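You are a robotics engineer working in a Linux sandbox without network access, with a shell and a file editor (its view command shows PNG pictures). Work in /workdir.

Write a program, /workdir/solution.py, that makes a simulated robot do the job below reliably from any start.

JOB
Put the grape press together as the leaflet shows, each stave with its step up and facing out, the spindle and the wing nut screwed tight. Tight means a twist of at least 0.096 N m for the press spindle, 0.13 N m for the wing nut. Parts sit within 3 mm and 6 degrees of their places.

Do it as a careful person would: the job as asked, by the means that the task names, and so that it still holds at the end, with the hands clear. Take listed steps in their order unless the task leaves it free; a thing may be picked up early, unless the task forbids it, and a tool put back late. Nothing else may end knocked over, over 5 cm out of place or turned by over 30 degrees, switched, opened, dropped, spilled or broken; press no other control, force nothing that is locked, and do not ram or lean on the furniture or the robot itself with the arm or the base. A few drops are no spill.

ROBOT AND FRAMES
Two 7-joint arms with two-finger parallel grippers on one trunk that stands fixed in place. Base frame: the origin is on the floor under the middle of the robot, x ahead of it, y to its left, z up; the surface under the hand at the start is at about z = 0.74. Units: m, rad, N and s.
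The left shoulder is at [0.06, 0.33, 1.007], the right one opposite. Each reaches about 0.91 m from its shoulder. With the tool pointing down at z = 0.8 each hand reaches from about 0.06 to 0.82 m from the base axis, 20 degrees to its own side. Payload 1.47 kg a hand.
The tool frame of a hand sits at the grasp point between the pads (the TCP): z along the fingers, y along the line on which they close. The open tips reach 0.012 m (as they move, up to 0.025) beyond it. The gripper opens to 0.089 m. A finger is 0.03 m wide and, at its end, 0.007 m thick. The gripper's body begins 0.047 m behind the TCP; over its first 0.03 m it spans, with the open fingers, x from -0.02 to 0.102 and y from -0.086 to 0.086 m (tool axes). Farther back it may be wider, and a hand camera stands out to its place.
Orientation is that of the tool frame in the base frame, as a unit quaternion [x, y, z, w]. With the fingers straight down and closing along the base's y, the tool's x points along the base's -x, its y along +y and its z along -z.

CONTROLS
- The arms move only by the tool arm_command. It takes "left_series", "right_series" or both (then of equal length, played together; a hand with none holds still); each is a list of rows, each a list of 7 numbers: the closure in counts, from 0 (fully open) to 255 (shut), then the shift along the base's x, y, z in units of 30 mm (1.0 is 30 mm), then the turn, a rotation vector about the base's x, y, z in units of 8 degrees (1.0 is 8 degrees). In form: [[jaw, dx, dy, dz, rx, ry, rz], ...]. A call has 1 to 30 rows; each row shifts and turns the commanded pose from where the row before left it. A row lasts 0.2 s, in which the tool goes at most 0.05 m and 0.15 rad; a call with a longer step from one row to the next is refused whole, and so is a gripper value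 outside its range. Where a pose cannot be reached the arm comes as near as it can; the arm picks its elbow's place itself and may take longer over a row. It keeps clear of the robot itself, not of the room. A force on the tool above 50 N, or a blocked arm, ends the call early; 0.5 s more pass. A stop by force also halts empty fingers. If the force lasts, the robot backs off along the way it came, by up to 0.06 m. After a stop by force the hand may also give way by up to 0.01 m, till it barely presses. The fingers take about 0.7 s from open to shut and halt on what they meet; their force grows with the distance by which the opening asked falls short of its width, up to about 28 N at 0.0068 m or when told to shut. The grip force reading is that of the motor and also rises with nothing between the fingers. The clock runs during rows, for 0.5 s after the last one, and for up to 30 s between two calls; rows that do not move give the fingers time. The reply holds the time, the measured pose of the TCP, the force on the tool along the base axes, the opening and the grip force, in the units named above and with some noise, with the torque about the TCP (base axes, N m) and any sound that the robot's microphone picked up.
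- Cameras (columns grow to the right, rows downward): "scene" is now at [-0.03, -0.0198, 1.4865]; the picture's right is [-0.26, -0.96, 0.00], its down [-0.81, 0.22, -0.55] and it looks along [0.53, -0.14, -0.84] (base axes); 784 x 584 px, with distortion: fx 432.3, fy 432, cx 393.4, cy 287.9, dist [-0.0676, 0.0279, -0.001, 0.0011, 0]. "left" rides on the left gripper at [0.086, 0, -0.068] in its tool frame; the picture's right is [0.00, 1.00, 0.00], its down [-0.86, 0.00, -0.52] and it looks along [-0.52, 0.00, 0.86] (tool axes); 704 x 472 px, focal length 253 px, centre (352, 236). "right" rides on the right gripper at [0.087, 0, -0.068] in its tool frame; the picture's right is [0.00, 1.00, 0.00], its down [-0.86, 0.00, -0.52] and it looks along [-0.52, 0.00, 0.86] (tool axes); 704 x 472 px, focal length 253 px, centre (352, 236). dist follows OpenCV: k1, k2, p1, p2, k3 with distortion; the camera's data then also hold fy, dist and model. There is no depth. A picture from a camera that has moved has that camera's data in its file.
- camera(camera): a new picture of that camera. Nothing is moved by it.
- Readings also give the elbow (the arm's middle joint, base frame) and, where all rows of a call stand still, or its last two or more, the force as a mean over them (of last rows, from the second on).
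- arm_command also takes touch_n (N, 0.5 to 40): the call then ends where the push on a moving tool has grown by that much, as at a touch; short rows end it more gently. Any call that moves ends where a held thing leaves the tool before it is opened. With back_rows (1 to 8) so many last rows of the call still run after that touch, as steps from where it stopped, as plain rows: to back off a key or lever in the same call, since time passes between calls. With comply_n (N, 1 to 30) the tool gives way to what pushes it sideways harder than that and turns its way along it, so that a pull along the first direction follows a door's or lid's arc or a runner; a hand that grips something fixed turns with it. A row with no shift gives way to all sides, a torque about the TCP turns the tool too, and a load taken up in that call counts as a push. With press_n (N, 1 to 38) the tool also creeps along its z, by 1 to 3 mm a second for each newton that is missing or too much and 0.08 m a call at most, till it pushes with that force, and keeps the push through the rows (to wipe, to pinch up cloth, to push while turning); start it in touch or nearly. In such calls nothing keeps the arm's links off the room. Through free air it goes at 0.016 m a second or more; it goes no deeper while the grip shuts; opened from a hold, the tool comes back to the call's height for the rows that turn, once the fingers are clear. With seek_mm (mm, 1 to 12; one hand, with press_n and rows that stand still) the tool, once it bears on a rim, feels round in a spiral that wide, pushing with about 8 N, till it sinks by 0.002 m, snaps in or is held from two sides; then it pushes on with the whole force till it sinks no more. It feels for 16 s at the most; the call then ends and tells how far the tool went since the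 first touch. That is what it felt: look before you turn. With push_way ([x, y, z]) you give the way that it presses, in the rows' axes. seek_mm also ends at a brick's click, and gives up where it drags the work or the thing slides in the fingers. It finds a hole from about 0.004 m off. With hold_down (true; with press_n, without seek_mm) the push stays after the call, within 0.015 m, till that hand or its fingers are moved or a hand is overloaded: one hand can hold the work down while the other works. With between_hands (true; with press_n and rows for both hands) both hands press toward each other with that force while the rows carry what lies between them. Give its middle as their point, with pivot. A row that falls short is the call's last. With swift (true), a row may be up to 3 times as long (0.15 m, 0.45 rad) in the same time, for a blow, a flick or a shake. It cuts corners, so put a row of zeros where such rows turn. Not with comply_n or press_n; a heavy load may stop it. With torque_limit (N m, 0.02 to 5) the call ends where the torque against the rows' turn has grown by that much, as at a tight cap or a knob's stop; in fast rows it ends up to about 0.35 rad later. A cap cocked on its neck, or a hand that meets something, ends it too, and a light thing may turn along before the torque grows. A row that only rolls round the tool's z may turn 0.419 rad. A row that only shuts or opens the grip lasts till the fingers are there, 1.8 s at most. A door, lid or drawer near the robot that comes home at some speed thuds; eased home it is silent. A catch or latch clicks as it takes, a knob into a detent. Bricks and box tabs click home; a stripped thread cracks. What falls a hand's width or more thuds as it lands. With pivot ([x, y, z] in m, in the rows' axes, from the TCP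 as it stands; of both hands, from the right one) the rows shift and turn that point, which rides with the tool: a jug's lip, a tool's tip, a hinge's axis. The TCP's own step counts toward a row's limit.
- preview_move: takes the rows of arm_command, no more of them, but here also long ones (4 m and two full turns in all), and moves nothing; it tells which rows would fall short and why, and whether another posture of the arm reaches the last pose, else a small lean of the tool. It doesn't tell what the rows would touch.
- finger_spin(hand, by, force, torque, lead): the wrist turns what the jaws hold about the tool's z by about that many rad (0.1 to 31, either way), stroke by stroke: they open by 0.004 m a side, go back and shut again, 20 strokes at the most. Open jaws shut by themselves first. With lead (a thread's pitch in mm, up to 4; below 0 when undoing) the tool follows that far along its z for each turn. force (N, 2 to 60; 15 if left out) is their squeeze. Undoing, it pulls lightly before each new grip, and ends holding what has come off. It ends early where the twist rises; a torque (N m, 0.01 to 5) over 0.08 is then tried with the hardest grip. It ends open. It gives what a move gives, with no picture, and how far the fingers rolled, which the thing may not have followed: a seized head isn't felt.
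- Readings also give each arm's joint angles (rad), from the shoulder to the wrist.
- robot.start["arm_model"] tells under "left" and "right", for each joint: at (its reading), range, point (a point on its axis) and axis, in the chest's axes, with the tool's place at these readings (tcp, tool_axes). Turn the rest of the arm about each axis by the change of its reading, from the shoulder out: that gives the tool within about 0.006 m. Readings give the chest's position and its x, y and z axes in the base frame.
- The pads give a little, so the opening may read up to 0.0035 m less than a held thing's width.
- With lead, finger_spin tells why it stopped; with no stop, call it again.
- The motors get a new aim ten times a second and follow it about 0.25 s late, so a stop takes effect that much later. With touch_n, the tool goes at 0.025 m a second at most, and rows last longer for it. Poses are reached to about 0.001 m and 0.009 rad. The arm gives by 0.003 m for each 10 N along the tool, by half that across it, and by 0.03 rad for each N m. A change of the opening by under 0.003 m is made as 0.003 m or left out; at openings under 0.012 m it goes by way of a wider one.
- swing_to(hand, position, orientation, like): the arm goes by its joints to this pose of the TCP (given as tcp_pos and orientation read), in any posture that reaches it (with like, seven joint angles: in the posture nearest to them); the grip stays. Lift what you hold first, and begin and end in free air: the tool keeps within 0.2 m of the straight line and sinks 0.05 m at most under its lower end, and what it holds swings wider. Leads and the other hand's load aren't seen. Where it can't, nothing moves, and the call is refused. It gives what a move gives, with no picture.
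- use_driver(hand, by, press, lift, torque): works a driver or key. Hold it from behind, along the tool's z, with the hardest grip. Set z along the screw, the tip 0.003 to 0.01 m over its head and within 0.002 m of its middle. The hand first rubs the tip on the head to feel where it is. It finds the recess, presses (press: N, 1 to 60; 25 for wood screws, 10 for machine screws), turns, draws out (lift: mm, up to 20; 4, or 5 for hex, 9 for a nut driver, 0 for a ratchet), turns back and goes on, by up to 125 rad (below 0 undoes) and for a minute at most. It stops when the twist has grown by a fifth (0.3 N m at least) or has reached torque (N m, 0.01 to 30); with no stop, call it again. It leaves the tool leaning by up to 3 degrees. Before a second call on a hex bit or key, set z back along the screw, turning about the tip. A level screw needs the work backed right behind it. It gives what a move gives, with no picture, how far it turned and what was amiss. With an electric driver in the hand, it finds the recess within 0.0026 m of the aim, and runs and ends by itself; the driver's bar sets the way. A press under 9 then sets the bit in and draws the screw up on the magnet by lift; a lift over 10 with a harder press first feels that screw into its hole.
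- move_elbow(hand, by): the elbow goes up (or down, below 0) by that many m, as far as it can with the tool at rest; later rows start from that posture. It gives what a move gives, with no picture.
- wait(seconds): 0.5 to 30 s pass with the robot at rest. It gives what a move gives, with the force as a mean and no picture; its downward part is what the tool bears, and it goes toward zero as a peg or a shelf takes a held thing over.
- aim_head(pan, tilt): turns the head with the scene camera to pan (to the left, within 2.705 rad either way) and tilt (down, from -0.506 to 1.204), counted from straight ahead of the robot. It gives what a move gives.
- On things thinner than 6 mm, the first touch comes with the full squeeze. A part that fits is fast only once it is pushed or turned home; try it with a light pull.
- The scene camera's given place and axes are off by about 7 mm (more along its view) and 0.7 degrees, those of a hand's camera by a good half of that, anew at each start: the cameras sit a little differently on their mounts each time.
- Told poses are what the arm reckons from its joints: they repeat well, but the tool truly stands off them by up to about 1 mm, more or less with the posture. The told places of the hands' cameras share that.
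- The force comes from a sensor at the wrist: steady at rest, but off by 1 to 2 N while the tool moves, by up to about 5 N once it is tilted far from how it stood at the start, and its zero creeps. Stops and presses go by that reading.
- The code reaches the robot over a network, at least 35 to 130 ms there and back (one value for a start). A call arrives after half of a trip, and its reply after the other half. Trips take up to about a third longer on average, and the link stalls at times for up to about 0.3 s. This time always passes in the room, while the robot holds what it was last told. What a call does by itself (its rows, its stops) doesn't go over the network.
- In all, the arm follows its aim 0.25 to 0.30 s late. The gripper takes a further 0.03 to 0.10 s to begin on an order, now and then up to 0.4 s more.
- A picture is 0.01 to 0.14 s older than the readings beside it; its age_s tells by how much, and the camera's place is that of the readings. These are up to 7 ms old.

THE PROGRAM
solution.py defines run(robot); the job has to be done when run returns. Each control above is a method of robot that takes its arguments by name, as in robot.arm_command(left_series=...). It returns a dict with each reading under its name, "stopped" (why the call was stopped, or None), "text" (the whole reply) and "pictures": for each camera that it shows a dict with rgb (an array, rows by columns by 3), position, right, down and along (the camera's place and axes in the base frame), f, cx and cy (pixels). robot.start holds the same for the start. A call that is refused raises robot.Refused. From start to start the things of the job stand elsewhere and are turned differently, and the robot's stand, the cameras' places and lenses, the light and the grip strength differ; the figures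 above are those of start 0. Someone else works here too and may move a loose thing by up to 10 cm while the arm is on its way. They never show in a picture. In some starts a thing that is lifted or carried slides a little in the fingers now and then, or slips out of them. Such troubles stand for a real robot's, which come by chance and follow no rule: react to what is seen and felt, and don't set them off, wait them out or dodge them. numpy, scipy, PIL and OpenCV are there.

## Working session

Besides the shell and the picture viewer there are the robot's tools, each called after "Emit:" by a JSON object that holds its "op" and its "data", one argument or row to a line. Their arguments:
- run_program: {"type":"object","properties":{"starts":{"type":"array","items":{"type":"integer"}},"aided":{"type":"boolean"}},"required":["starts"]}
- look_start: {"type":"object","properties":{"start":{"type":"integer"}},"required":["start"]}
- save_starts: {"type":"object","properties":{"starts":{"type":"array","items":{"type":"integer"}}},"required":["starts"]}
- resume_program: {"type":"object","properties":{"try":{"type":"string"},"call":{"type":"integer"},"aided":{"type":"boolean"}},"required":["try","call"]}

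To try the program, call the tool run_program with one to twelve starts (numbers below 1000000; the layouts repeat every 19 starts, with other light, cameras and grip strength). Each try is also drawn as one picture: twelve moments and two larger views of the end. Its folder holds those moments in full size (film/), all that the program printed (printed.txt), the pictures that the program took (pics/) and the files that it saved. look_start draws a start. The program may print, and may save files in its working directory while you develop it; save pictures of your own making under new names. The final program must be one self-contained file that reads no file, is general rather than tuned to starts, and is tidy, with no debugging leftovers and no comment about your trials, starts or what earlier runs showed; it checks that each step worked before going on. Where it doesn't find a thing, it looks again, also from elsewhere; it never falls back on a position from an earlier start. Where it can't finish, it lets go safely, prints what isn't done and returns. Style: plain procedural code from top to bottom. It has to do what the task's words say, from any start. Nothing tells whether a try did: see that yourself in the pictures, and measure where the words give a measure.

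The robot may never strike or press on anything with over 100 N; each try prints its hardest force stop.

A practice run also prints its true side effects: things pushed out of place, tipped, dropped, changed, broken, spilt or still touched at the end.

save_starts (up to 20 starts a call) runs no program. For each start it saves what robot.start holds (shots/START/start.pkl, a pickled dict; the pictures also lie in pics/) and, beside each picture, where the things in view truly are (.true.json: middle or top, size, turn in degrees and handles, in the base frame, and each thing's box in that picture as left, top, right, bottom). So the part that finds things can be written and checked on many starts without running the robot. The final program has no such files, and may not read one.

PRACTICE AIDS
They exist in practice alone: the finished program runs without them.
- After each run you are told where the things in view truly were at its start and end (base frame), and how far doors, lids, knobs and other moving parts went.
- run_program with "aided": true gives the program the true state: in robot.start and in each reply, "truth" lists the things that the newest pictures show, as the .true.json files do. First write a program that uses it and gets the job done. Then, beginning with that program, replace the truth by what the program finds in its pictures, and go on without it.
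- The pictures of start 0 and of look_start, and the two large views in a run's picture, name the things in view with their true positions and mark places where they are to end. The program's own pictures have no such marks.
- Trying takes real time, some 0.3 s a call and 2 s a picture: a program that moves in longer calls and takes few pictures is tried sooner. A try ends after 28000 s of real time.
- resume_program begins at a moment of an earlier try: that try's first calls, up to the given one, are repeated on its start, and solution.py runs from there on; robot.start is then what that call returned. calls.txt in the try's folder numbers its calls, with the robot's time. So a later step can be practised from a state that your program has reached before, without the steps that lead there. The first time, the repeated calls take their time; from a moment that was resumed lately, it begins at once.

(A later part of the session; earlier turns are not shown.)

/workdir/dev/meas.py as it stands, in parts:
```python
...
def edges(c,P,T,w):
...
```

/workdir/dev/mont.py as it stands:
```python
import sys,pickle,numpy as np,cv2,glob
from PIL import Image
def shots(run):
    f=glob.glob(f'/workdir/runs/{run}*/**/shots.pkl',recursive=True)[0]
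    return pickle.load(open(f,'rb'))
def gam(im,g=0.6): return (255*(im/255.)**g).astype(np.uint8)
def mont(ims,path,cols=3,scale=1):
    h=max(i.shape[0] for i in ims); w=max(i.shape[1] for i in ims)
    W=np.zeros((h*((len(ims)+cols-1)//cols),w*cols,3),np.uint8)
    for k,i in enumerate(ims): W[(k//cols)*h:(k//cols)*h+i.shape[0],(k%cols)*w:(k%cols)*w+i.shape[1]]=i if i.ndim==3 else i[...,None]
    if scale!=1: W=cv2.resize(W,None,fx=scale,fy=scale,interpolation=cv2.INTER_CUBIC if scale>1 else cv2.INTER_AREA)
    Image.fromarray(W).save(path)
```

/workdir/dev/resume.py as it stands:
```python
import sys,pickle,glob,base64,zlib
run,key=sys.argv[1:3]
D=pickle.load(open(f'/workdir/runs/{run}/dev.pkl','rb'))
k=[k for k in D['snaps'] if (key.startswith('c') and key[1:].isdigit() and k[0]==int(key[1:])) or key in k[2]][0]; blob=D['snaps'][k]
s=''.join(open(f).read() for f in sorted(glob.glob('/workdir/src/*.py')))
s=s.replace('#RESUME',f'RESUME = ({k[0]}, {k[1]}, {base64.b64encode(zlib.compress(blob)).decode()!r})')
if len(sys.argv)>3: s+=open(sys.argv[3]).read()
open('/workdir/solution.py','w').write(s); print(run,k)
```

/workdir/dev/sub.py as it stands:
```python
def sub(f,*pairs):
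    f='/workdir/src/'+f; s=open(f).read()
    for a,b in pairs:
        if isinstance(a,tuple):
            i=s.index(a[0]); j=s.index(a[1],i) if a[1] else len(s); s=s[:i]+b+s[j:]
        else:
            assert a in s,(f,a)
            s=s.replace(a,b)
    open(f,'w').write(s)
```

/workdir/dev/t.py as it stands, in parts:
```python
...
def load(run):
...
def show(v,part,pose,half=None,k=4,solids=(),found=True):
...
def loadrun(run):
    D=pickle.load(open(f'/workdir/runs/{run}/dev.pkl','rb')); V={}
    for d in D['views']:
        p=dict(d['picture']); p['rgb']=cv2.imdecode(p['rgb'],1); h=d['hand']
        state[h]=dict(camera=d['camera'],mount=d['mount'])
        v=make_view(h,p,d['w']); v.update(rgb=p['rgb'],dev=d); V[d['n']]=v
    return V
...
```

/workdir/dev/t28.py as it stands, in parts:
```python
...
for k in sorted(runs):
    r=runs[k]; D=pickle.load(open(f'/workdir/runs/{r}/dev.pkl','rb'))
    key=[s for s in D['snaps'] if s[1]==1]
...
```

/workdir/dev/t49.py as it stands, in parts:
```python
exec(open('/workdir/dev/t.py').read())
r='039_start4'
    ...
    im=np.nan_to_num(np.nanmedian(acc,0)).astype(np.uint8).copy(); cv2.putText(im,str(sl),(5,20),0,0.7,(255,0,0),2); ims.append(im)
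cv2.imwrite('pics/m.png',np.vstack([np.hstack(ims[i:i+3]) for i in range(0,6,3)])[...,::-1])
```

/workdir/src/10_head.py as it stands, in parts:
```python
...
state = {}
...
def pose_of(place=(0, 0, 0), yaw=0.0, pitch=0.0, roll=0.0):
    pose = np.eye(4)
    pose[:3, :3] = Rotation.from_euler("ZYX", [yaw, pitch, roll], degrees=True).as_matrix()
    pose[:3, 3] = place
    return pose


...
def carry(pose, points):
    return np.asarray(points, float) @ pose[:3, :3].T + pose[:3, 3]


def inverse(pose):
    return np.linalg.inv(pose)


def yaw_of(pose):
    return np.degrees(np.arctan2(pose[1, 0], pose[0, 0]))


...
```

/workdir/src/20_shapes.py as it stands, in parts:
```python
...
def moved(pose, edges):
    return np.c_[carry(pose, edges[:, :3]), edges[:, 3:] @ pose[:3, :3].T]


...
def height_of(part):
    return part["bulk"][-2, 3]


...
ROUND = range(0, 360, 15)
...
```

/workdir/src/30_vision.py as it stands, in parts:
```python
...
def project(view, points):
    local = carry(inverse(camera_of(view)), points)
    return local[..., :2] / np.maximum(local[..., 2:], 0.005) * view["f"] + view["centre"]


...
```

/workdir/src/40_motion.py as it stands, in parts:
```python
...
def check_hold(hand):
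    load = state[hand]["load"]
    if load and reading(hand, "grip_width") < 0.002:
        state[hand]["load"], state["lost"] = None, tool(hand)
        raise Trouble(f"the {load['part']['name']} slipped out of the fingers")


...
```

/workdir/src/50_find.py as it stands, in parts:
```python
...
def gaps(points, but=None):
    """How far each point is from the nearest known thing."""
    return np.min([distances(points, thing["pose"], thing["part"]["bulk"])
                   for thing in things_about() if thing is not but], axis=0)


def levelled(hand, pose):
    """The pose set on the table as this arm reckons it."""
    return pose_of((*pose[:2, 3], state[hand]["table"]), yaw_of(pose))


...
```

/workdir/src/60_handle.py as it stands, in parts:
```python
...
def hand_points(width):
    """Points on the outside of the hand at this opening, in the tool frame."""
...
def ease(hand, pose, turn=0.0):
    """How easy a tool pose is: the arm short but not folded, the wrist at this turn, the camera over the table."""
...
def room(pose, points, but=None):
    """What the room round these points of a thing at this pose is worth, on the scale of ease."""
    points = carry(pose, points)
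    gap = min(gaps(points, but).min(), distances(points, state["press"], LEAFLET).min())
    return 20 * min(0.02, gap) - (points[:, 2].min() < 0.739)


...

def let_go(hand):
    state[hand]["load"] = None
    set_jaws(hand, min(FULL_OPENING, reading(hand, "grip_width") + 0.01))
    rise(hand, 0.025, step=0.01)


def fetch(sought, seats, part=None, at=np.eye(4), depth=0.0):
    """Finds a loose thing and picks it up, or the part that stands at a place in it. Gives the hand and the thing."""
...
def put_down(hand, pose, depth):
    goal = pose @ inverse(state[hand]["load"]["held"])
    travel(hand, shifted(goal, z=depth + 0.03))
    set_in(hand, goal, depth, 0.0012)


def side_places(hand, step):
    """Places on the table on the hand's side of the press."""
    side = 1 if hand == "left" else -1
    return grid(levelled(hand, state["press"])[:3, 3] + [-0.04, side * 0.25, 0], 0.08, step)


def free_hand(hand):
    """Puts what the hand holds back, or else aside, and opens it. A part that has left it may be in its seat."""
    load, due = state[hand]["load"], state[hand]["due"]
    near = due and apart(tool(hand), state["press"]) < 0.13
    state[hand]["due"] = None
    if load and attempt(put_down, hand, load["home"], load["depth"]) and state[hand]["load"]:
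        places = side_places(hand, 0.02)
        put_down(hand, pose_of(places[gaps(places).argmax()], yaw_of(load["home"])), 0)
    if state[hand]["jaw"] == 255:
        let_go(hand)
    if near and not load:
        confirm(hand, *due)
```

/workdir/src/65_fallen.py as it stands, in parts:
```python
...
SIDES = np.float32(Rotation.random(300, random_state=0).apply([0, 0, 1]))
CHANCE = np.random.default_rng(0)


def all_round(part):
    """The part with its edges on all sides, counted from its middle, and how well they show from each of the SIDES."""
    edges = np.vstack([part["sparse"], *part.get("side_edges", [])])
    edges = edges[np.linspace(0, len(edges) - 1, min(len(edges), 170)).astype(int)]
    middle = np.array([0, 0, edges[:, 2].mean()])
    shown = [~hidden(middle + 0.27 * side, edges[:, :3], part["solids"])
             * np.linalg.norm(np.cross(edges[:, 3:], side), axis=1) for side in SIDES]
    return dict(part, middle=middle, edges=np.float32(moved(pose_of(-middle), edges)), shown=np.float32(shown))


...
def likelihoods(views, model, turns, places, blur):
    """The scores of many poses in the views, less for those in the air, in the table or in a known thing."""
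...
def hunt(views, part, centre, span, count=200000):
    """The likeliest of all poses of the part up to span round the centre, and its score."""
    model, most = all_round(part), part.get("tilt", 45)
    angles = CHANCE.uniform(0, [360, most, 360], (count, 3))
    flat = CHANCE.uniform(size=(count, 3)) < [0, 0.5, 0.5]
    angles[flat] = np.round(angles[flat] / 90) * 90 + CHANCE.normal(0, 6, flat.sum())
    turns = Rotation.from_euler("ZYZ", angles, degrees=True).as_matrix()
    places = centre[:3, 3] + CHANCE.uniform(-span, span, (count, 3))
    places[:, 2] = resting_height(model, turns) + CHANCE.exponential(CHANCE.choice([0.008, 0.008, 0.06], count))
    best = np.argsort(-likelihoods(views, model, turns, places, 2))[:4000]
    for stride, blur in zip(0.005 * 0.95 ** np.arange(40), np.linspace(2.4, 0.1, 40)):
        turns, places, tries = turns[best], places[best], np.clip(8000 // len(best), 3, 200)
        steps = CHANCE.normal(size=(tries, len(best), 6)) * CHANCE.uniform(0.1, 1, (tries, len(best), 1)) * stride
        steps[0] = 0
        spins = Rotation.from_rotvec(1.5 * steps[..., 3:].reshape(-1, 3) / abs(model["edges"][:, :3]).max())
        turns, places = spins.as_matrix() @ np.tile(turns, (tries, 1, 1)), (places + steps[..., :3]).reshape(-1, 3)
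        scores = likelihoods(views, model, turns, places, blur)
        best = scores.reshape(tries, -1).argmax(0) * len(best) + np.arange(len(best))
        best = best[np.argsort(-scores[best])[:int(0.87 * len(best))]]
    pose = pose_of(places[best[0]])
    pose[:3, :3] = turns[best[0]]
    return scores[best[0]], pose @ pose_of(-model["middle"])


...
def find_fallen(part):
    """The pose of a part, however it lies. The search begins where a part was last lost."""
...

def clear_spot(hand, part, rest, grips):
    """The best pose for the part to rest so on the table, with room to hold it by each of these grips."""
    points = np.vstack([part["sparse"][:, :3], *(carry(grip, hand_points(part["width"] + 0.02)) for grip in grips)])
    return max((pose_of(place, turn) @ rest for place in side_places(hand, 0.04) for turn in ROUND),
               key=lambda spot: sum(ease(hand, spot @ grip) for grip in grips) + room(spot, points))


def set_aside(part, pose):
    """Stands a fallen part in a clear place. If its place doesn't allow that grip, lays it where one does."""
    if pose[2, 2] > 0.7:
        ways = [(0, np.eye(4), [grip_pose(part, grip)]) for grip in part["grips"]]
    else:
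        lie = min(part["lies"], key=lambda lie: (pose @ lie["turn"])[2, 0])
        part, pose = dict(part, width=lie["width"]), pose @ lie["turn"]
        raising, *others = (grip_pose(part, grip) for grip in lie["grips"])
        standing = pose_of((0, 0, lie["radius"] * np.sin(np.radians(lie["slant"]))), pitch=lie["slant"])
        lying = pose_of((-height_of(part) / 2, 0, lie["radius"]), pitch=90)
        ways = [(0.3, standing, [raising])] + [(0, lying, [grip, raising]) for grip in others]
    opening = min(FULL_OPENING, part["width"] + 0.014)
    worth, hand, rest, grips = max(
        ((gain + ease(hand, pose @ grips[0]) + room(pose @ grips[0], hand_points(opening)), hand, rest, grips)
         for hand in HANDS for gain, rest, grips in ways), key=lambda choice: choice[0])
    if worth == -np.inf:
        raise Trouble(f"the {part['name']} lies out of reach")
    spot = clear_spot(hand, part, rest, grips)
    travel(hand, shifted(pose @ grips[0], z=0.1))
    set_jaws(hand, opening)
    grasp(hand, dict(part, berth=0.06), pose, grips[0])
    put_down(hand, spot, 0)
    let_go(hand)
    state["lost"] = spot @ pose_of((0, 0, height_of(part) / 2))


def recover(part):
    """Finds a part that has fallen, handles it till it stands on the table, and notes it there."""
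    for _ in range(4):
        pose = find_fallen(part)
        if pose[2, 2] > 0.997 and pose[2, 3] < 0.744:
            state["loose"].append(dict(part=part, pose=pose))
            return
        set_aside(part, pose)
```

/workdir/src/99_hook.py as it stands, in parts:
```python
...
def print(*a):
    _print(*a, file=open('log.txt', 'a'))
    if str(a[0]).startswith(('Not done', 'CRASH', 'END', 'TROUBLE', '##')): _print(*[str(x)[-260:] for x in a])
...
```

```bash
cd /workdir && grep -E "^ c(19[0-9]|22[0-9]|23[0-9]) " runs/040_start13/log.txt | cut -c1-190; echo; grep -E "^ c(16[89]|17[0-3]|29[5-9]|30[0-6]) " runs/040_start8/log.txt | cut -c1-190; grep -E "DROP|hunt|spot|TROUBLE" runs/040_start6/log.txt | head -14;  grep -E "DROP|hunt|spot|TROUBLE" runs/040_start5/log.txt | head -12
cat > dev/th.py <<'EOF'
exec(open('/workdir/dev/t.py').read())
P={p['name']:p for p in list(globals().values()) if isinstance(p,dict) and 'sparse' in p}
ims=[]
for a in sys.argv[1:]:
    r,n=a.split(':'); V=loadrun(r); D=pickle.load(open(f'runs/{r}/dev.pkl','rb'))
    nm,ns,centre,span,s,p,blob=[h for h in D['hunts'] if h[1][-1]==int(n)][0]; state.update(pickle.loads(blob)); m=all_round(P[nm])
    row=[cv2.resize(show(V[k],dict(m,edges=moved(pose_of(m['middle']),m['edges'])),p,half=90 if span<0.1 else 200,k=2),(400,400)) for k in ns]
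    cv2.putText(row[0],'%s %.2f'%(a,s),(5,20),0,0.7,(255,0,0),2); ims.append(np.hstack(row))
cv2.imwrite('pics/m.png',np.vstack(ims)[...,::-1])
EOF
python3 dev/th.py 040_start8:167 040_start5:206 040_start6:626
```

```text
 c190 370 r grasp/rise [557.9 -241.4 788.0|53.6 t0.1] F[-0.2, -0.1, -2.0] T[-0.06, 0.02, -0.01] w16.0 
 c191 373 r put_down/travel [557.5 -241.9 983.9|53.6 t0.1] F[0.0, 0.2, -2.2] T[-0.11, 0.05, 0.0] w16.0 
 c192 375 r travel/swing [351.4 -431.5 983.8|15.2 t0.1] F[0.3, 0.4, -1.8] T[-0.07, 0.13, 0.0] w16.0 
 c193 379 r put_down/travel [352.1 -431.3 798.0|15.2 t0.1] F[-0.2, 0.0, -1.9] T[-0.02, 0.06, 0.01] w16.0 
 c194 382 r put_down/set_in [351.5 -431.7 776.3|15.2 t0.1] F[0.1, 0.2, -2.1] T[-0.06, 0.1, 0.01] w15.5 
 c195 383 r put_down/set_in [351.5 -431.7 776.3|15.2 t0.1] F[0.2, 0.2, -2.1] T[-0.05, 0.11, 0.01] w15.5 
 c196 386 r sink/rise [351.3 -432.0 767.3|15.2 t0.2] F[0.1, 0.3, 0.3] T[-0.01, -0.06, 0.03] w15.5 
 c197 388 r sink/rise [351.2 -432.0 767.3|15.2 t0.2] F[-1.8, 0.0, 3.0] T[-0.01, -0.01, 0.0] w15.5 
 c198 389 r let_go/set_jaws [350.9 -431.7 766.3|15.2 t0.2] F[-0.1, 0.6, -0.4] T[-0.03, 0.04, 0.01] w25.2 
 c199 390 r let_go/rise [350.9 -431.4 791.5|15.2 t0.2] F[-0.1, 0.3, -0.1] T[-0.05, -0.01, 0.0] w24.8 
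 c220 437 r set_aside/travel [406.0 -411.8 872.0|15.5 t29.9] F[-1.1, 0.9, 0.9] T[-0.09, -0.19, 0.1] w88.4 
 c221 439 r set_aside/set_jaws [406.0 -411.7 872.1|15.5 t29.9] F[-1.0, 1.0, 0.9] T[-0.1, -0.19, 0.1] w30.4 
 c222 440 r set_aside/grasp [406.3 -412.2 812.1|15.5 t29.9] F[-0.8, 1.1, 1.1] T[-0.11, -0.18, 0.09] w30.4 
 c223 443 r set_aside/grasp [406.2 -411.7 781.6|15.5 t29.9] F[-1.0, 1.0, 1.0] T[-0.1, -0.21, 0.09] w30.4 
 c224 445 r set_aside/grasp [406.4 -411.8 772.0|15.5 t29.9] F[-0.9, 1.0, 1.1] T[-0.11, -0.19, 0.08] w30.4 
 c225 446 r grasp/set_jaws [406.4 -411.8 772.1|15.5 t29.9] F[-0.8, 1.3, 1.2] T[-0.12, -0.17, 0.08] w15.5 
 c226 447 r grasp/rise [406.3 -411.9 792.2|15.5 t29.9] F[-0.9, 0.9, 0.7] T[-0.09, -0.17, 0.08] w0.0 ['stopped in row 5 (right hand): the held thing left the tool; the commanded pose is now t
 c227 449 r let_go/set_jaws [406.3 -411.9 792.2|15.5 t29.9] F[-1.0, 0.8, 0.8] T[-0.08, -0.18, 0.07] w10.1 
 c228 450 r let_go/rise [406.1 -412.1 817.4|15.5 t29.9] F[-0.9, 1.0, 0.7] T[-0.12, -0.17, 0.08] w10.1 
 c229 452 r sight/travel [406.5 -411.8 940.5|15.5 t29.9] F[-1.0, 1.1, 0.7] T[-0.13, -0.17, 0.1] w10.1 
 c230 454 r travel/swing [299.5 -460.0 1100.0|0.1 t0.2] F[0.0, 0.2, -0.1] T[-0.03, -0.01, 0.0] w10.1 
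 c231 457 l travel/swing [672.5 284.1 939.6|-90.1 t32.1] F[0.0, 0.4, 0.1] T[-0.03, 0.03, 0.02] w88.8 
 c232 459 l sight/travel [672.3 284.9 849.4|-90.0 t32.0] F[0.4, 0.2, 0.1] T[0.0, 0.08, -0.03] w88.8 
 c233 461 l sight/set_jaws [672.3 284.9 849.4|-90.0 t32.0] F[0.4, 0.2, 0.0] T[-0.01, 0.08, -0.02] w69.9 
 c235 463 l fetch/grasp [673.3 284.7 814.4|-90.1 t32.1] F[0.4, 0.0, 0.2] T[0.03, 0.08, -0.02] w69.9 
 c236 465 l fetch/grasp [673.3 284.9 784.1|-90.1 t32.1] F[0.4, 0.5, 0.2] T[-0.03, 0.07, -0.02] w69.9 
 c237 467 l fetch/grasp [673.3 285.0 774.5|-90.1 t32.1] F[0.4, 0.4, 0.2] T[-0.02, 0.06, -0.02] w69.9 
 c238 469 l grasp/set_jaws [673.3 285.1 774.5|-90.1 t32.1] F[0.2, 0.5, 0.1] T[-0.04, 0.05, -0.01] w0.0 
 c239 470 l let_go/set_jaws [673.3 285.0 774.5|-90.1 t32.1] F[0.4, 0.5, 0.2] T[-0.04, 0.08, -0.02] w10.1 

 c168 344 l travel/swing [314.6 15.7 940.1|-103.1 t53.2] F[-2.3, 0.5, 0.0] T[-0.02, -0.21, -0.27] w88.8 
 c169 346 l set_aside/travel [314.2 15.6 856.5|-103.1 t53.4] F[-2.4, 0.6, 0.1] T[-0.04, -0.21, -0.28] w88.8 
 c170 347 l set_aside/set_jaws [314.3 15.5 856.6|-103.1 t53.3] F[-2.4, 0.6, 0.0] T[-0.03, -0.21, -0.26] w88.8 
 c171 349 l set_aside/grasp [314.5 15.4 796.4|-103.1 t53.3] F[-2.2, 0.6, 0.0] T[-0.03, -0.2, -0.25] w88.8 
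 c172 351 l set_aside/grasp [314.2 15.4 777.4|-103.3 t53.2] F[-2.0, 0.6, 0.1] T[-0.03, -0.18, -0.25] w88.8 ['stopped in row 6 (left hand): TOUCH']
 c173 353 l sight/travel [314.5 15.7 940.5|-103.1 t53.3] F[-2.2, 0.4, -0.4] T[0.04, -0.21, -0.28] w88.8 
 c295 613 r travel/swing [409.9 -370.7 940.4|15.3 t28.9] F[0.1, 0.2, 0.0] T[0.03, 0.02, 0.0] w88.8 
 c296 615 r set_aside/travel [410.0 -371.3 872.9|15.5 t28.9] F[0.4, -0.1, 0.4] T[0.07, 0.02, -0.03] w88.8 
 c297 616 r set_aside/set_jaws [410.2 -370.4 873.1|15.5 t28.9] F[0.6, 0.0, -0.4] T[0.04, 0.11, -0.02] w29.6 
 c298 618 r set_aside/grasp [410.2 -370.8 813.4|15.5 t28.9] F[0.4, -0.2, 0.2] T[0.07, 0.05, -0.02] w29.6 
 c299 621 r set_aside/grasp [409.9 -370.5 783.3|15.5 t28.9] F[0.3, 0.5, 0.6] T[-0.01, 0.01, 0.02] w29.6 
 c300 622 r set_aside/grasp [409.9 -370.3 773.4|15.5 t28.9] F[0.0, 0.2, 0.1] T[0.02, 0.0, 0.01] w29.6 
 c301 624 r grasp/set_jaws [409.9 -370.3 773.5|15.5 t28.9] F[0.3, 0.3, 0.3] T[0.04, 0.02, 0.0] w15.5 
 c302 625 r grasp/rise [410.3 -371.1 793.4|15.6 t29.2] F[0.4, -0.5, -2.2] T[0.11, 0.03, -0.05] w15.5 
 c303 628 r put_down/travel [410.4 -370.7 1041.5|15.6 t29.2] F[0.6, 0.1, -1.9] T[0.05, 0.03, -0.01] w15.5 
 c304 631 r travel/swing [385.7 -353.4 1042.0|75.5 t60.0] F[-0.3, 0.5, -1.1] T[-0.13, -0.02, -0.01] w15.5 
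 c305 634 r put_down/travel [385.9 -353.5 913.7|74.7 t60.4] F[-0.1, 0.3, 0.4] T[0.0, -0.05, 0.02] w0.0 ['heard: thud', 'stopped in row 10 (right hand): the held thing left the tool; the comm
 c306 635 r let_go/set_jaws [386.0 -353.5 913.8|74.7 t60.3] F[0.2, 0.0, 0.4] T[0.03, -0.02, 0.07] w10.0 
## DROP wing nut 124
## hunt v133 wing nut [348.3 29.2 740.2|-43.8 t0.5] 0.77 z1.00
## hunt v142 wing nut [348.9 28.8 741.0|-44.0 t1.6] 0.77 z1.00
## DROP spindle 155
## hunt v164 spindle [550.0 -336.7 748.9|163.3 t89.3] 0.48 z0.01
## hunt v173 spindle [550.3 -336.7 750.2|-12.9 t88.9] 0.54 z-0.02
## spot right [420.3 -404.3 748.7|30.0 t90.0] tool [444.6 -390.3 768.7|30.0 t0.0] wt 39
## hunt v200 spindle [421.6 -408.2 751.3|-59.9 t87.5] 0.49 z-0.04
## hunt v209 spindle [421.2 -408.2 747.6|120.6 t89.6] 0.49 z0.01
## spot right [441.1 -369.2 740.7|60.0 t0.0] tool [429.0 -390.2 827.2|60.0 t60.0] wt 79
## hunt v236 spindle [440.8 -368.7 741.2|-163.0 t0.3] 0.44 z1.00
## hunt v245 spindle [440.0 -370.4 741.1|-107.7 t0.9] 0.46 z1.00
## hunt v254 spindle [441.6 -368.3 741.0|71.5 t0.5] 0.44 z1.00
## hunt v263 spindle [440.7 -368.3 741.2|76.7 t0.3] 0.47 z1.00
## DROP wing nut 123
## hunt v132 wing nut [374.6 -181.7 803.5|109.9 t63.8] 0.38 z0.44
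## hunt v141 wing nut [363.5 -181.6 775.6|-124.2 t89.4] 0.36 z-0.01
## hunt v150 wing nut [371.0 -195.8 789.6|145.1 t83.5] 0.37 z-0.11
## hunt v159 wing nut [378.9 -186.4 804.9|113.3 t70.1] 0.37 z0.34
## hunt v168 wing nut [415.6 -260.8 771.0|-21.7 t64.7] 0.37 z0.43
## hunt v177 wing nut [406.2 -229.6 813.4|147.4 t84.5] 0.38 z-0.10
## hunt v187 wing nut [265.7 143.1 767.8|19.1 t69.7] 0.39 z0.35
## hunt v196 wing nut [257.6 154.0 761.2|55.3 t83.5] 0.35 z0.11
## hunt v206 wing nut [482.7 -31.1 776.2|123.3 t78.7] 0.45 z0.20
## hunt v216 wing nut [479.2 -31.1 780.5|-168.6 t82.6] 0.37 z0.13
## hunt v226 wing nut [592.3 -464.4 774.2|127.2 t65.8] 0.40 z0.41
```

View /workdir/pics/m.png

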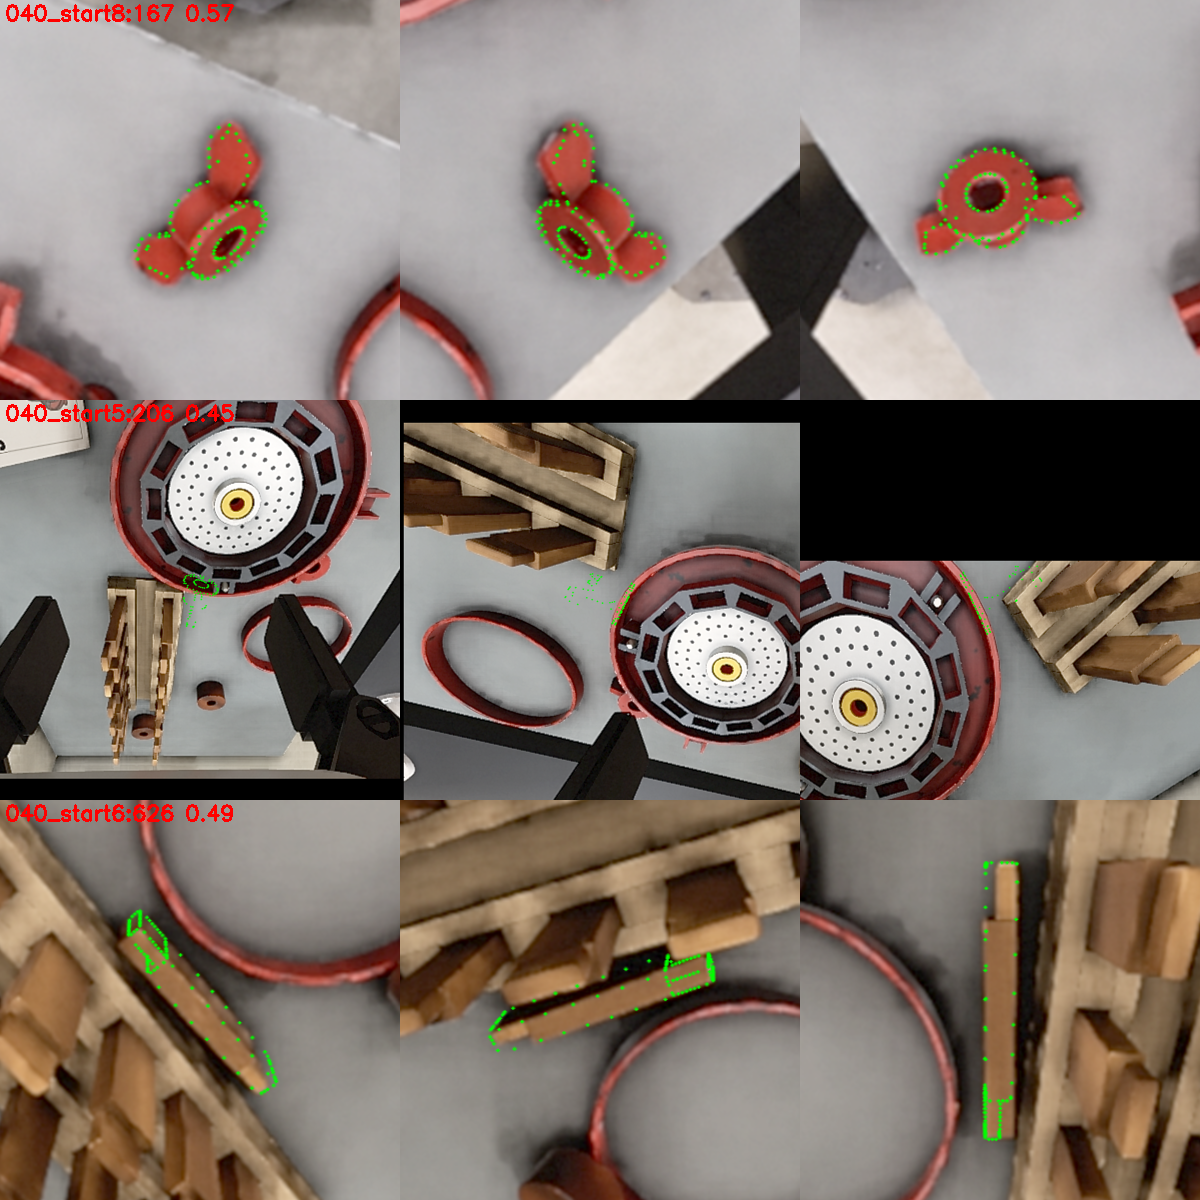

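```bash
cd /workdir && for d in runs/02[3-9]_* runs/03[015]_*; do [ -f $d/log.txt ] || continue; s=$(grep -E "TROUBLE.*slipped" $d/log.txt | sed 's/TROUBLE //; s/slipped out of the fingers//' | tr '\n' ';'); n=$(grep -c "Not done" $d/log.txt); [ -n "$s" ] && echo "$(basename $d) fail=$n $s"; done; ls -d runs/02[3-9]_* runs/03[015]_* | wc -l
```

```text
023_start76 fail=1 c141 the pocket hoop  [470.0 -440.5 932.5|90.1 t0.3];
025_start100 fail=0 c74 the drain disc  [335.0 -630.6 948.6|74.6 t0.1];
027_start123 fail=1 c549 the pressing plate  [311.3 -249.3 1018.5|77.1 t0.1];c639 the wing nut  [250.2 98.7 963.2|-121.4 t0.3];
027_start124 fail=1 c522 the spindle  [562.1 -40.8 1043.8|164.5 t0.6];
027_start127 fail=0 c490 the top hoop  [266.7 128.0 955.2|-73.7 t0.4];
030_start135 fail=0 c689 the block  [805.0 225.9 887.0|-15.1 t32.1];
030_start137 fail=0 c120 the pocket hoop  [426.7 -426.0 921.9|118.7 t0.1];c694 the wing nut  [272.2 -58.0 793.2|56.6 t0.2];
030_start138 fail=0 c544 the block  [431.8 267.4 908.1|-58.3 t21.6];
031_start155 fail=0 c588 the wing nut  [299.1 -30.3 793.7|65.8 t0.1];
031_start157 fail=1 c450 the spindle  [536.6 -362.3 1056.3|121.7 t0.9];
031_start161 fail=0 c102 the pocket hoop  [423.0 -339.5 888.4|121.3 t0.1];c468 the top hoop  [357.5 188.3 883.2|-90.6 t0.1];
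035_start166 fail=1 c555 the top hoop  [268.2 96.6 953.7|-44.9 t0.3];
035_start171 fail=1 c258 the stave  [527.3 -63.2 1012.6|-163.8 t0.5];
67
```

```bash
cd /workdir && python3 - <<'EOF'
exec(open('/workdir/dev/sub.py').read())
sub('65_fallen.py',
 ('CHANCE = np.random.default_rng(0)\n', 'FLIPS = np.array([np.eye(3)] * 12 + [np.diag(2 * axis - 1) for axis in np.eye(3)])\nCHANCE = np.random.default_rng(0)\n'),
 ('middle = np.array([0, 0, edges[:, 2].mean()])', 'middle = np.array([0, 0, height_of(part) / 2])'),
 (('    for stride, blur in zip', '    pose = pose_of(places[best[0]])'), '''    for stride, blur in zip(0.005 * 0.95 ** np.arange(40), np.linspace(2.4, 0.1, 40)):
        kept = len(best)
        children = np.tile(best, np.clip(8000 // kept, 3, 200))
        steps = CHANCE.normal(size=(len(children), 6)) * CHANCE.uniform(0.1, 1, (len(children), 1)) * stride
        flips = CHANCE.integers(len(FLIPS), size=len(children))
        steps[:kept], flips[:kept] = 0, 0
        spins = Rotation.from_rotvec(1.5 * steps[:, 3:] / abs(model["edges"][:, :3]).max()).as_matrix()
        turns, places = spins @ turns[children] @ FLIPS[flips], places[children] + steps[:, :3]
        scores = likelihoods(views, model, turns, places, blur)
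        best = scores.reshape(-1, kept).argmax(0) * kept + np.arange(kept)
        best = best[np.argsort(-scores[best])[:int(0.87 * kept)]]
'''),
 ('''    let_go(hand)
    state["lost"] = spot @ pose_of((0, 0, height_of(part) / 2))
''', '''    let_go(hand)
    return spot


def on_its_foot(pose):
    return pose[2, 2] > 0.98 and pose[2, 3] < 0.7435
'''),
 (('        pose = find_fallen(part)\n        if pose[2, 2] > 0.997', None), '''        pose = find_fallen(part)
        if not on_its_foot(pose):
            pose = state["lost"] = set_aside(part, pose)
        if on_its_foot(pose):
            state["loose"].append(dict(part=part, pose=pose))
            return
'''),
 ('"""Stands a fallen part in a clear place. If its place doesn\'t allow that grip, lays it where one does."""',
  '"""Stands a fallen part in a clear place, or first lays it where there is room for that. Gives its new pose."""'),
 ('side_places(hand, 0.04)', 'side_places(hand)'),
)
sub('60_handle.py',
 (('def side_places', 'def free_hand'), '''def side_places(hand):
    """Places on the table on the hand's side of the press."""
    side, press = 1 if hand == "left" else -1, levelled(hand, state["press"])[:3, 3]
    return press + [(x, side * y, 0) for x in np.arange(-0.13, 0.04, 0.04) for y in np.arange(0.17, 0.5, 0.04)]


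'''),
 ('side_places(hand, 0.02)\n        put_down(hand, pose_of(places[gaps(places).argmax()], yaw_of(load["home"])), 0)',
  'XX'))
s=open('/workdir/src/60_handle.py').read()
s=s.replace('''        places = XX''','''        put_down(hand, clear_spot(hand, load["part"], np.eye(4), [inverse(load["held"])]), 0)''')
t=open('/workdir/src/65_fallen.py').read()
i,j=t.index('def clear_spot'),t.index('def set_aside')
cs=t[i:j]; open('/workdir/src/65_fallen.py','w').write(t[:i]+t[j:])
i,j=s.index('def side_places'),s.index('def free_hand')
s=s[:i]+'''def clear_spot(hand, part, rest, grips):
    """The best pose for the part to rest so on the hand's side of the press, with room for each of these grips."""
    side, press = 1 if hand == "left" else -1, levelled(hand, state["press"])[:3, 3]
    places = press + [(x, side * y, 0) for x in np.arange(-0.13, 0.04, 0.04) for y in np.arange(0.17, 0.5, 0.04)]
    points = np.vstack([part["sparse"][:, :3], *(carry(grip, hand_points(part["width"] + 0.02)) for grip in grips)])
    return max((pose_of(place, turn) @ rest for place in places for turn in ROUND),
               key=lambda spot: sum(ease(hand, spot @ grip) for grip in grips) + room(spot, points))


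'''+s[j:]
open('/workdir/src/60_handle.py','w').write(s)
EOF
sed -n '/^def clear_spot/,$p' src/60_handle.py
cat > dev/th2.py <<'EOF'
import os; os.environ['OMP_NUM_THREADS']='1'; os.environ['OPENBLAS_NUM_THREADS']='1'
exec(open('/workdir/dev/t.py').read())
P={p['name']:p for p in list(globals().values()) if isinstance(p,dict) and 'sparse' in p}
for a in sys.argv[1:]:
    r,n=a.split(':'); V=loadrun(r); D=pickle.load(open(f'runs/{r}/dev.pkl','rb'))
    for n in n.split(','):
        nm,ns,centre,span,s,p,blob=[h for h in D['hunts'] if h[1][-1]==int(n)][0]; state.update(pickle.loads(blob))
        f=lambda s,p:'%.2f %s z%.2f'%(s,(p[:3,3]*1000).round(),p[2,2])
        print(r,n,nm,f(s,p),'->',[f(*hunt([V[k] for k in ns],P[nm],centre,span)) for _ in range(2)],flush=True)
EOF
python3 dev/th2.py 040_start6:617,626,236,245,456,486 & python3 dev/th2.py 040_start5:358,367,412,520 040_start8:195,397; wait
```

```text
def clear_spot(hand, part, rest, grips):
    """The best pose for the part to rest so on the hand's side of the press, with room for each of these grips."""
    side, press = 1 if hand == "left" else -1, levelled(hand, state["press"])[:3, 3]
    places = press + [(x, side * y, 0) for x in np.arange(-0.13, 0.04, 0.04) for y in np.arange(0.17, 0.5, 0.04)]
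    points = np.vstack([part["sparse"][:, :3], *(carry(grip, hand_points(part["width"] + 0.02)) for grip in grips)])
    return max((pose_of(place, turn) @ rest for place in places for turn in ROUND),
               key=lambda spot: sum(ease(hand, spot @ grip) for grip in grips) + room(spot, points))


def free_hand(hand):
    """Puts what the hand holds back, or else aside, and opens it. A part that has left it may be in its seat."""
    load, due = state[hand]["load"], state[hand]["due"]
    near = due and apart(tool(hand), state["press"]) < 0.13
    state[hand]["due"] = None
    if load and attempt(put_down, hand, load["home"], load["depth"]) and state[hand]["load"]:
        put_down(hand, clear_spot(hand, load["part"], np.eye(4), [inverse(load["held"])]), 0)
    if state[hand]["jaw"] == 255:
        let_go(hand)
    if near and not load:
        confirm(hand, *due)
040_start5 358 spindle 0.45 [ 502. -236.  809.] z-0.45 -> ['0.50 [ 510. -360.  744.] z0.47', '0.50 [ 510. -360.  744.] z0.48']
040_start6 617 stave 0.37 [551. 198. 743.] z1.00 -> ['0.38 [588.  97. 769.] z-0.15', '0.39 [449. 193. 811.] z-0.62']
040_start5 367 spindle 0.58 [ 510. -360.  744.] z0.48 -> ['0.58 [ 510. -360.  744.] z0.48', '0.58 [ 510. -360.  744.] z0.48']
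040_start6 626 stave 0.49 [542. 288. 754.] z0.04 -> ['0.60 [552. 184. 758.] z-0.03', '0.60 [552. 184. 757.] z-0.02']
040_start5 412 spindle 0.38 [ 342. -470.  741.] z1.00 -> ['0.38 [ 342. -470.  741.] z1.00', '0.38 [ 342. -470.  741.] z1.00']
040_start6 236 spindle 0.44 [ 441. -369.  741.] z1.00 -> ['0.44 [ 441. -369.  741.] z1.00', '0.44 [ 441. -369.  741.] z1.00']
040_start5 520 stave 0.64 [392.   4. 755.] z0.00 -> ['0.65 [392.   5. 755.] z0.00', '0.65 [392.   4. 755.] z0.00']
040_start6 245 spindle 0.46 [ 440. -370.  741.] z1.00 -> ['0.46 [ 440. -370.  741.] z1.00', '0.46 [ 440. -370.  741.] z1.00']
040_start6 456 block 0.76 [414. 356. 742.] z0.99 -> ['0.76 [414. 356. 742.] z0.99', '0.76 [414. 356. 742.] z0.99']
040_start8 195 spindle 0.34 [ 655. -361.  764.] z-0.01 -> ['0.34 [ 655. -361.  764.] z-0.01', '0.34 [ 655. -363.  763.] z0.00']
040_start6 486 block 0.69 [441. 290. 754.] z0.86 -> ['0.69 [441. 290. 754.] z0.86', '0.69 [441. 290. 754.] z0.86']
040_start8 397 stave 0.64 [456. 147. 748.] z-0.01 -> ['0.64 [456. 147. 748.] z-0.01', '0.64 [456. 147. 748.] z-0.01']
```

```bash
cd /workdir && cat > dev/t50.py <<'EOF'
exec(open('/workdir/dev/t.py').read())
ims=[]
for a in ('040_start8:329','040_start8:338','040_start8:374','040_start5:448','040_start5:457','040_start5:496'):
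    r,n=a.split(':'); V=loadrun(r); D=pickle.load(open(f'runs/{r}/dev.pkl','rb'))
    nm,ns,centre,span,s,p,blob=[h for h in D['hunts'] if h[1][-1]==int(n)][0]; state.update(pickle.loads(blob))
    col=[]
    for k in ns:
        c=project(V[k],carry(p,[[0,0,0.014]]))[0]; im=cv2.warpAffine(gam(V[k]['rgb'],0.5),np.array([[3,0,120-3*c[0]],[0,3,120-3*c[1]]]),(240,240),flags=cv2.INTER_CUBIC); col.append(im)
    ims.append(np.vstack(col))
cv2.imwrite('pics/m.png',np.hstack(ims)[...,::-1])
EOF
python3 dev/t50.py
```

```text
(no output)
```

View /workdir/pics/m.png

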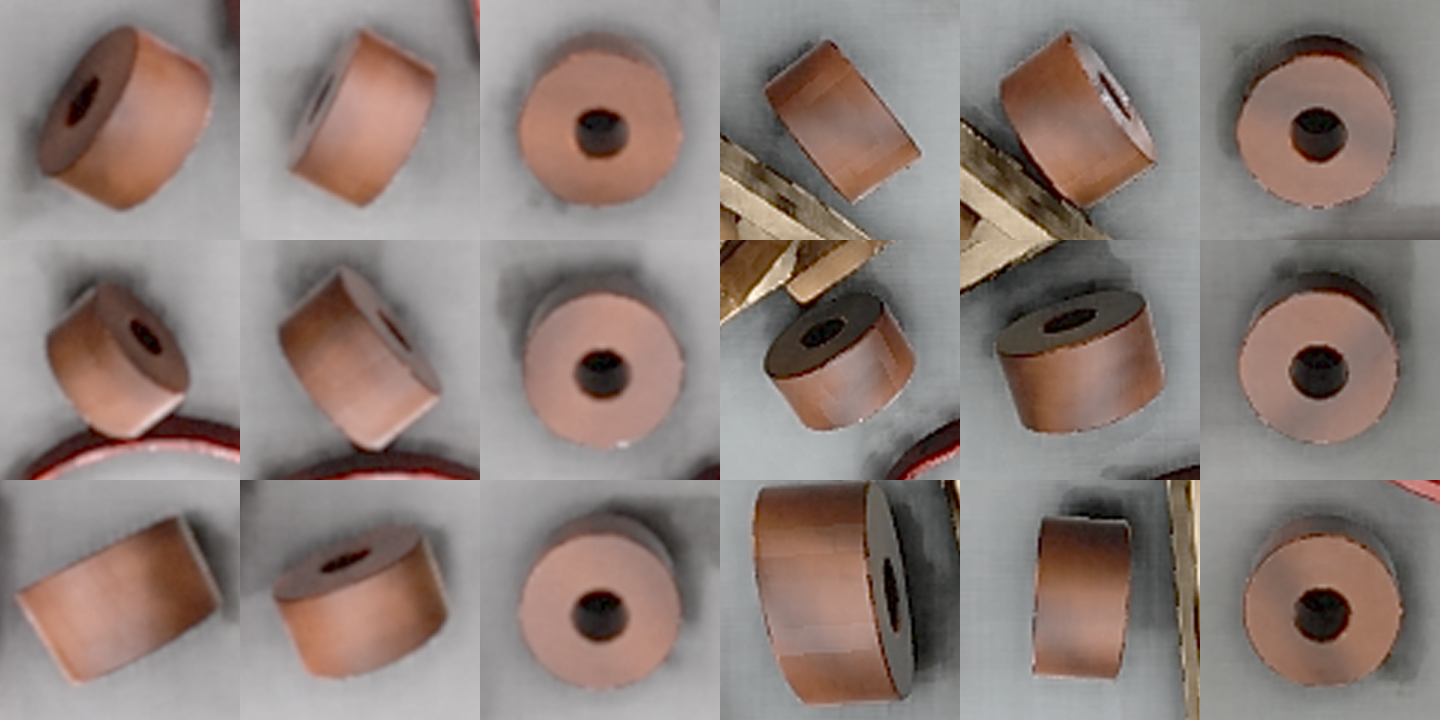

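```bash
cd /workdir && for r in 035_start166 035_start171 035_start165 031_start157 027_start123 027_start124; do echo $r; grep -E "^STEP|TROUBLE" runs/$r/log.txt | grep -A3 -m2 TROUBLE | cut -c1-100; done; python3 dev/resume.py 035_start166 c557
```

```text
035_start166
TROUBLE c555 the top hoop slipped out of the fingers [268.2 96.6 953.7|-44.9 t0.3]
STEP 15 the top hoop  call 557 cpu 38
TROUBLE c587 the top hoop wasn't found
STEP 15 the top hoop  call 587 cpu 42
TROUBLE c612 the top hoop wasn't found
STEP 15 the top hoop  call 612 cpu 45
035_start171
TROUBLE c258 the stave slipped out of the fingers [527.3 -63.2 1012.6|-163.8 t0.5]
TROUBLE c268 the stave isn't seen in its seat
STEP 09 the back staves 90 call 268 cpu 35
TROUBLE c272 a stave is missing from the rack
STEP 09 the back staves 90 call 272 cpu 35
035_start165
TROUBLE c457 the thread of the spindle didn't catch
STEP 16 the spindle  call 466 cpu 44
TROUBLE c475 the spindle isn't between the fingers
STEP 16 the spindle  call 477 cpu 45
TROUBLE c642 the spindle doesn't go in
STEP 16 the spindle  call 651 cpu 49
031_start157
TROUBLE c450 the spindle slipped out of the fingers [536.6 -362.3 1056.3|121.7 t0.9]
STEP 16 the spindle  call 452 cpu 39
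TROUBLE c460 the spindle isn't between the fingers
STEP 16 the spindle  call 462 cpu 39
TROUBLE c471 the spindle isn't between the fingers
STEP 16 the spindle  call 473 cpu 40
027_start123
TROUBLE c548 the right arm was stopped on its way up
TROUBLE c549 the pressing plate slipped out of the fingers [311.3 -249.3 1018.5|77.1 t0.1]
STEP 17 the pressing plate  call 551 cpu 64
STEP 18 the first block  call 572 cpu 66
STEP 19 the second block  call 607 cpu 68
027_start124
TROUBLE c522 the spindle slipped out of the fingers [562.1 -40.8 1043.8|164.5 t0.6]
STEP 16 the spindle  call 524 cpu 52
TROUBLE c531 the spindle isn't between the fingers
STEP 16 the spindle  call 533 cpu 52
TROUBLE c541 the spindle isn't between the fingers
STEP 16 the spindle  call 543 cpu 52
035_start166 (557, 15, '15 the top hoop ')
```

Emit:
{"op": "resume_program", "data": {
  "try": "035_start166",
  "call": 557
}}

```text
start 166: the program ran to its end; ended at 1715 s after 340 calls; force stops 0; side effects: none; picture: runs/041_start166/film.png
truly, at the start (base frame, m): press base middle [0.453, -0.092, 0.774], turned -91.0 degrees; drain disc middle [0.302, -0.485, 0.748], turned -80.0 degrees; pocket hoop middle [0.495, -0.34, 0.751], turned -90.0 degrees; oak stave middle [0.519, 0.332, 0.798], turned -97.0 degrees; oak stave middle [0.513, 0.282, 0.798], turned -97.0 degrees; oak stave middle [0.507, 0.232, 0.798], turned -97.0 degrees; oak stave middle [0.501, 0.183, 0.798], turned -97.0 degrees; oak stave middle [0.495, 0.133, 0.798], turned -97.0 degrees; oak stave middle [0.489, 0.083, 0.798], turned -97.0 degrees; oak stave middle [0.578, 0.325, 0.798], turned -97.0 degrees; oak stave middle [0.572, 0.275, 0.798], turned -97.0 degrees; oak stave middle [0.567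, 0.225, 0.798], turned -97.0 degrees; oak stave middle [0.561, 0.176, 0.798], turned -97.0 degrees; oak stave middle [0.555, 0.126, 0.798], turned -97.0 degrees; oak stave middle [0.549, 0.076, 0.798], turned -97.0 degrees; top hoop middle [0.322, 0.153, 0.75], turned -98.0 degrees
truly, at the end (base frame, m): press base middle [0.453, -0.092, 0.774], turned -91.0 degrees; pocket hoop middle [0.466, -0.091, 0.791], turned -91.0 degrees; oak stave middle [0.468, -0.018, 0.832], turned 179.0 degrees; oak stave middle [0.531, -0.056, 0.832], turned 119.0 degrees; oak stave middle [0.54, -0.093, 0.832], turned 89.0 degrees; oak stave middle [0.529, -0.13, 0.832], turned 59.0 degrees; oak stave middle [0.501, -0.157, 0.832], turned 29.0 degrees; oak stave middle [0.464, -0.166, 0.832], turned -1.0 degrees; oak stave middle [0.43, -0.026, 0.832], turned -153.0 degrees; oak stave middle [0.403, -0.052, 0.832], turned -122.0 degrees; oak stave middle [0.392, -0.09, 0.832], turned -91.0 degrees; oak stave middle [0.401, -0.127, 0.832], turned -62.0 degrees; oak stave middle [0.427, -0.155, 0.832], turned -32.0 degrees; oak stave middle [0.505, -0.029, 0.832], turned 149.0 degrees; top hoop middle [0.465, -0.092, 0.877], turned -116.0 degrees; pressing plate middle [0.467, -0.092, 0.824], turned 4.0 degrees
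## hunt v597 top hoop [259.5 71.8 753.3|179.0 t8.9] 0.79 z0.99
## hunt v606 top hoop [259.3 71.8 753.4|175.4 t9.6] 0.78 z0.99
## spot left [336.9 119.2 741.0|-135.0 t0.0] tool [357.3 195.0 774.6|-15.0 t0.0] wt 9
END calls 897 cpu 29
```

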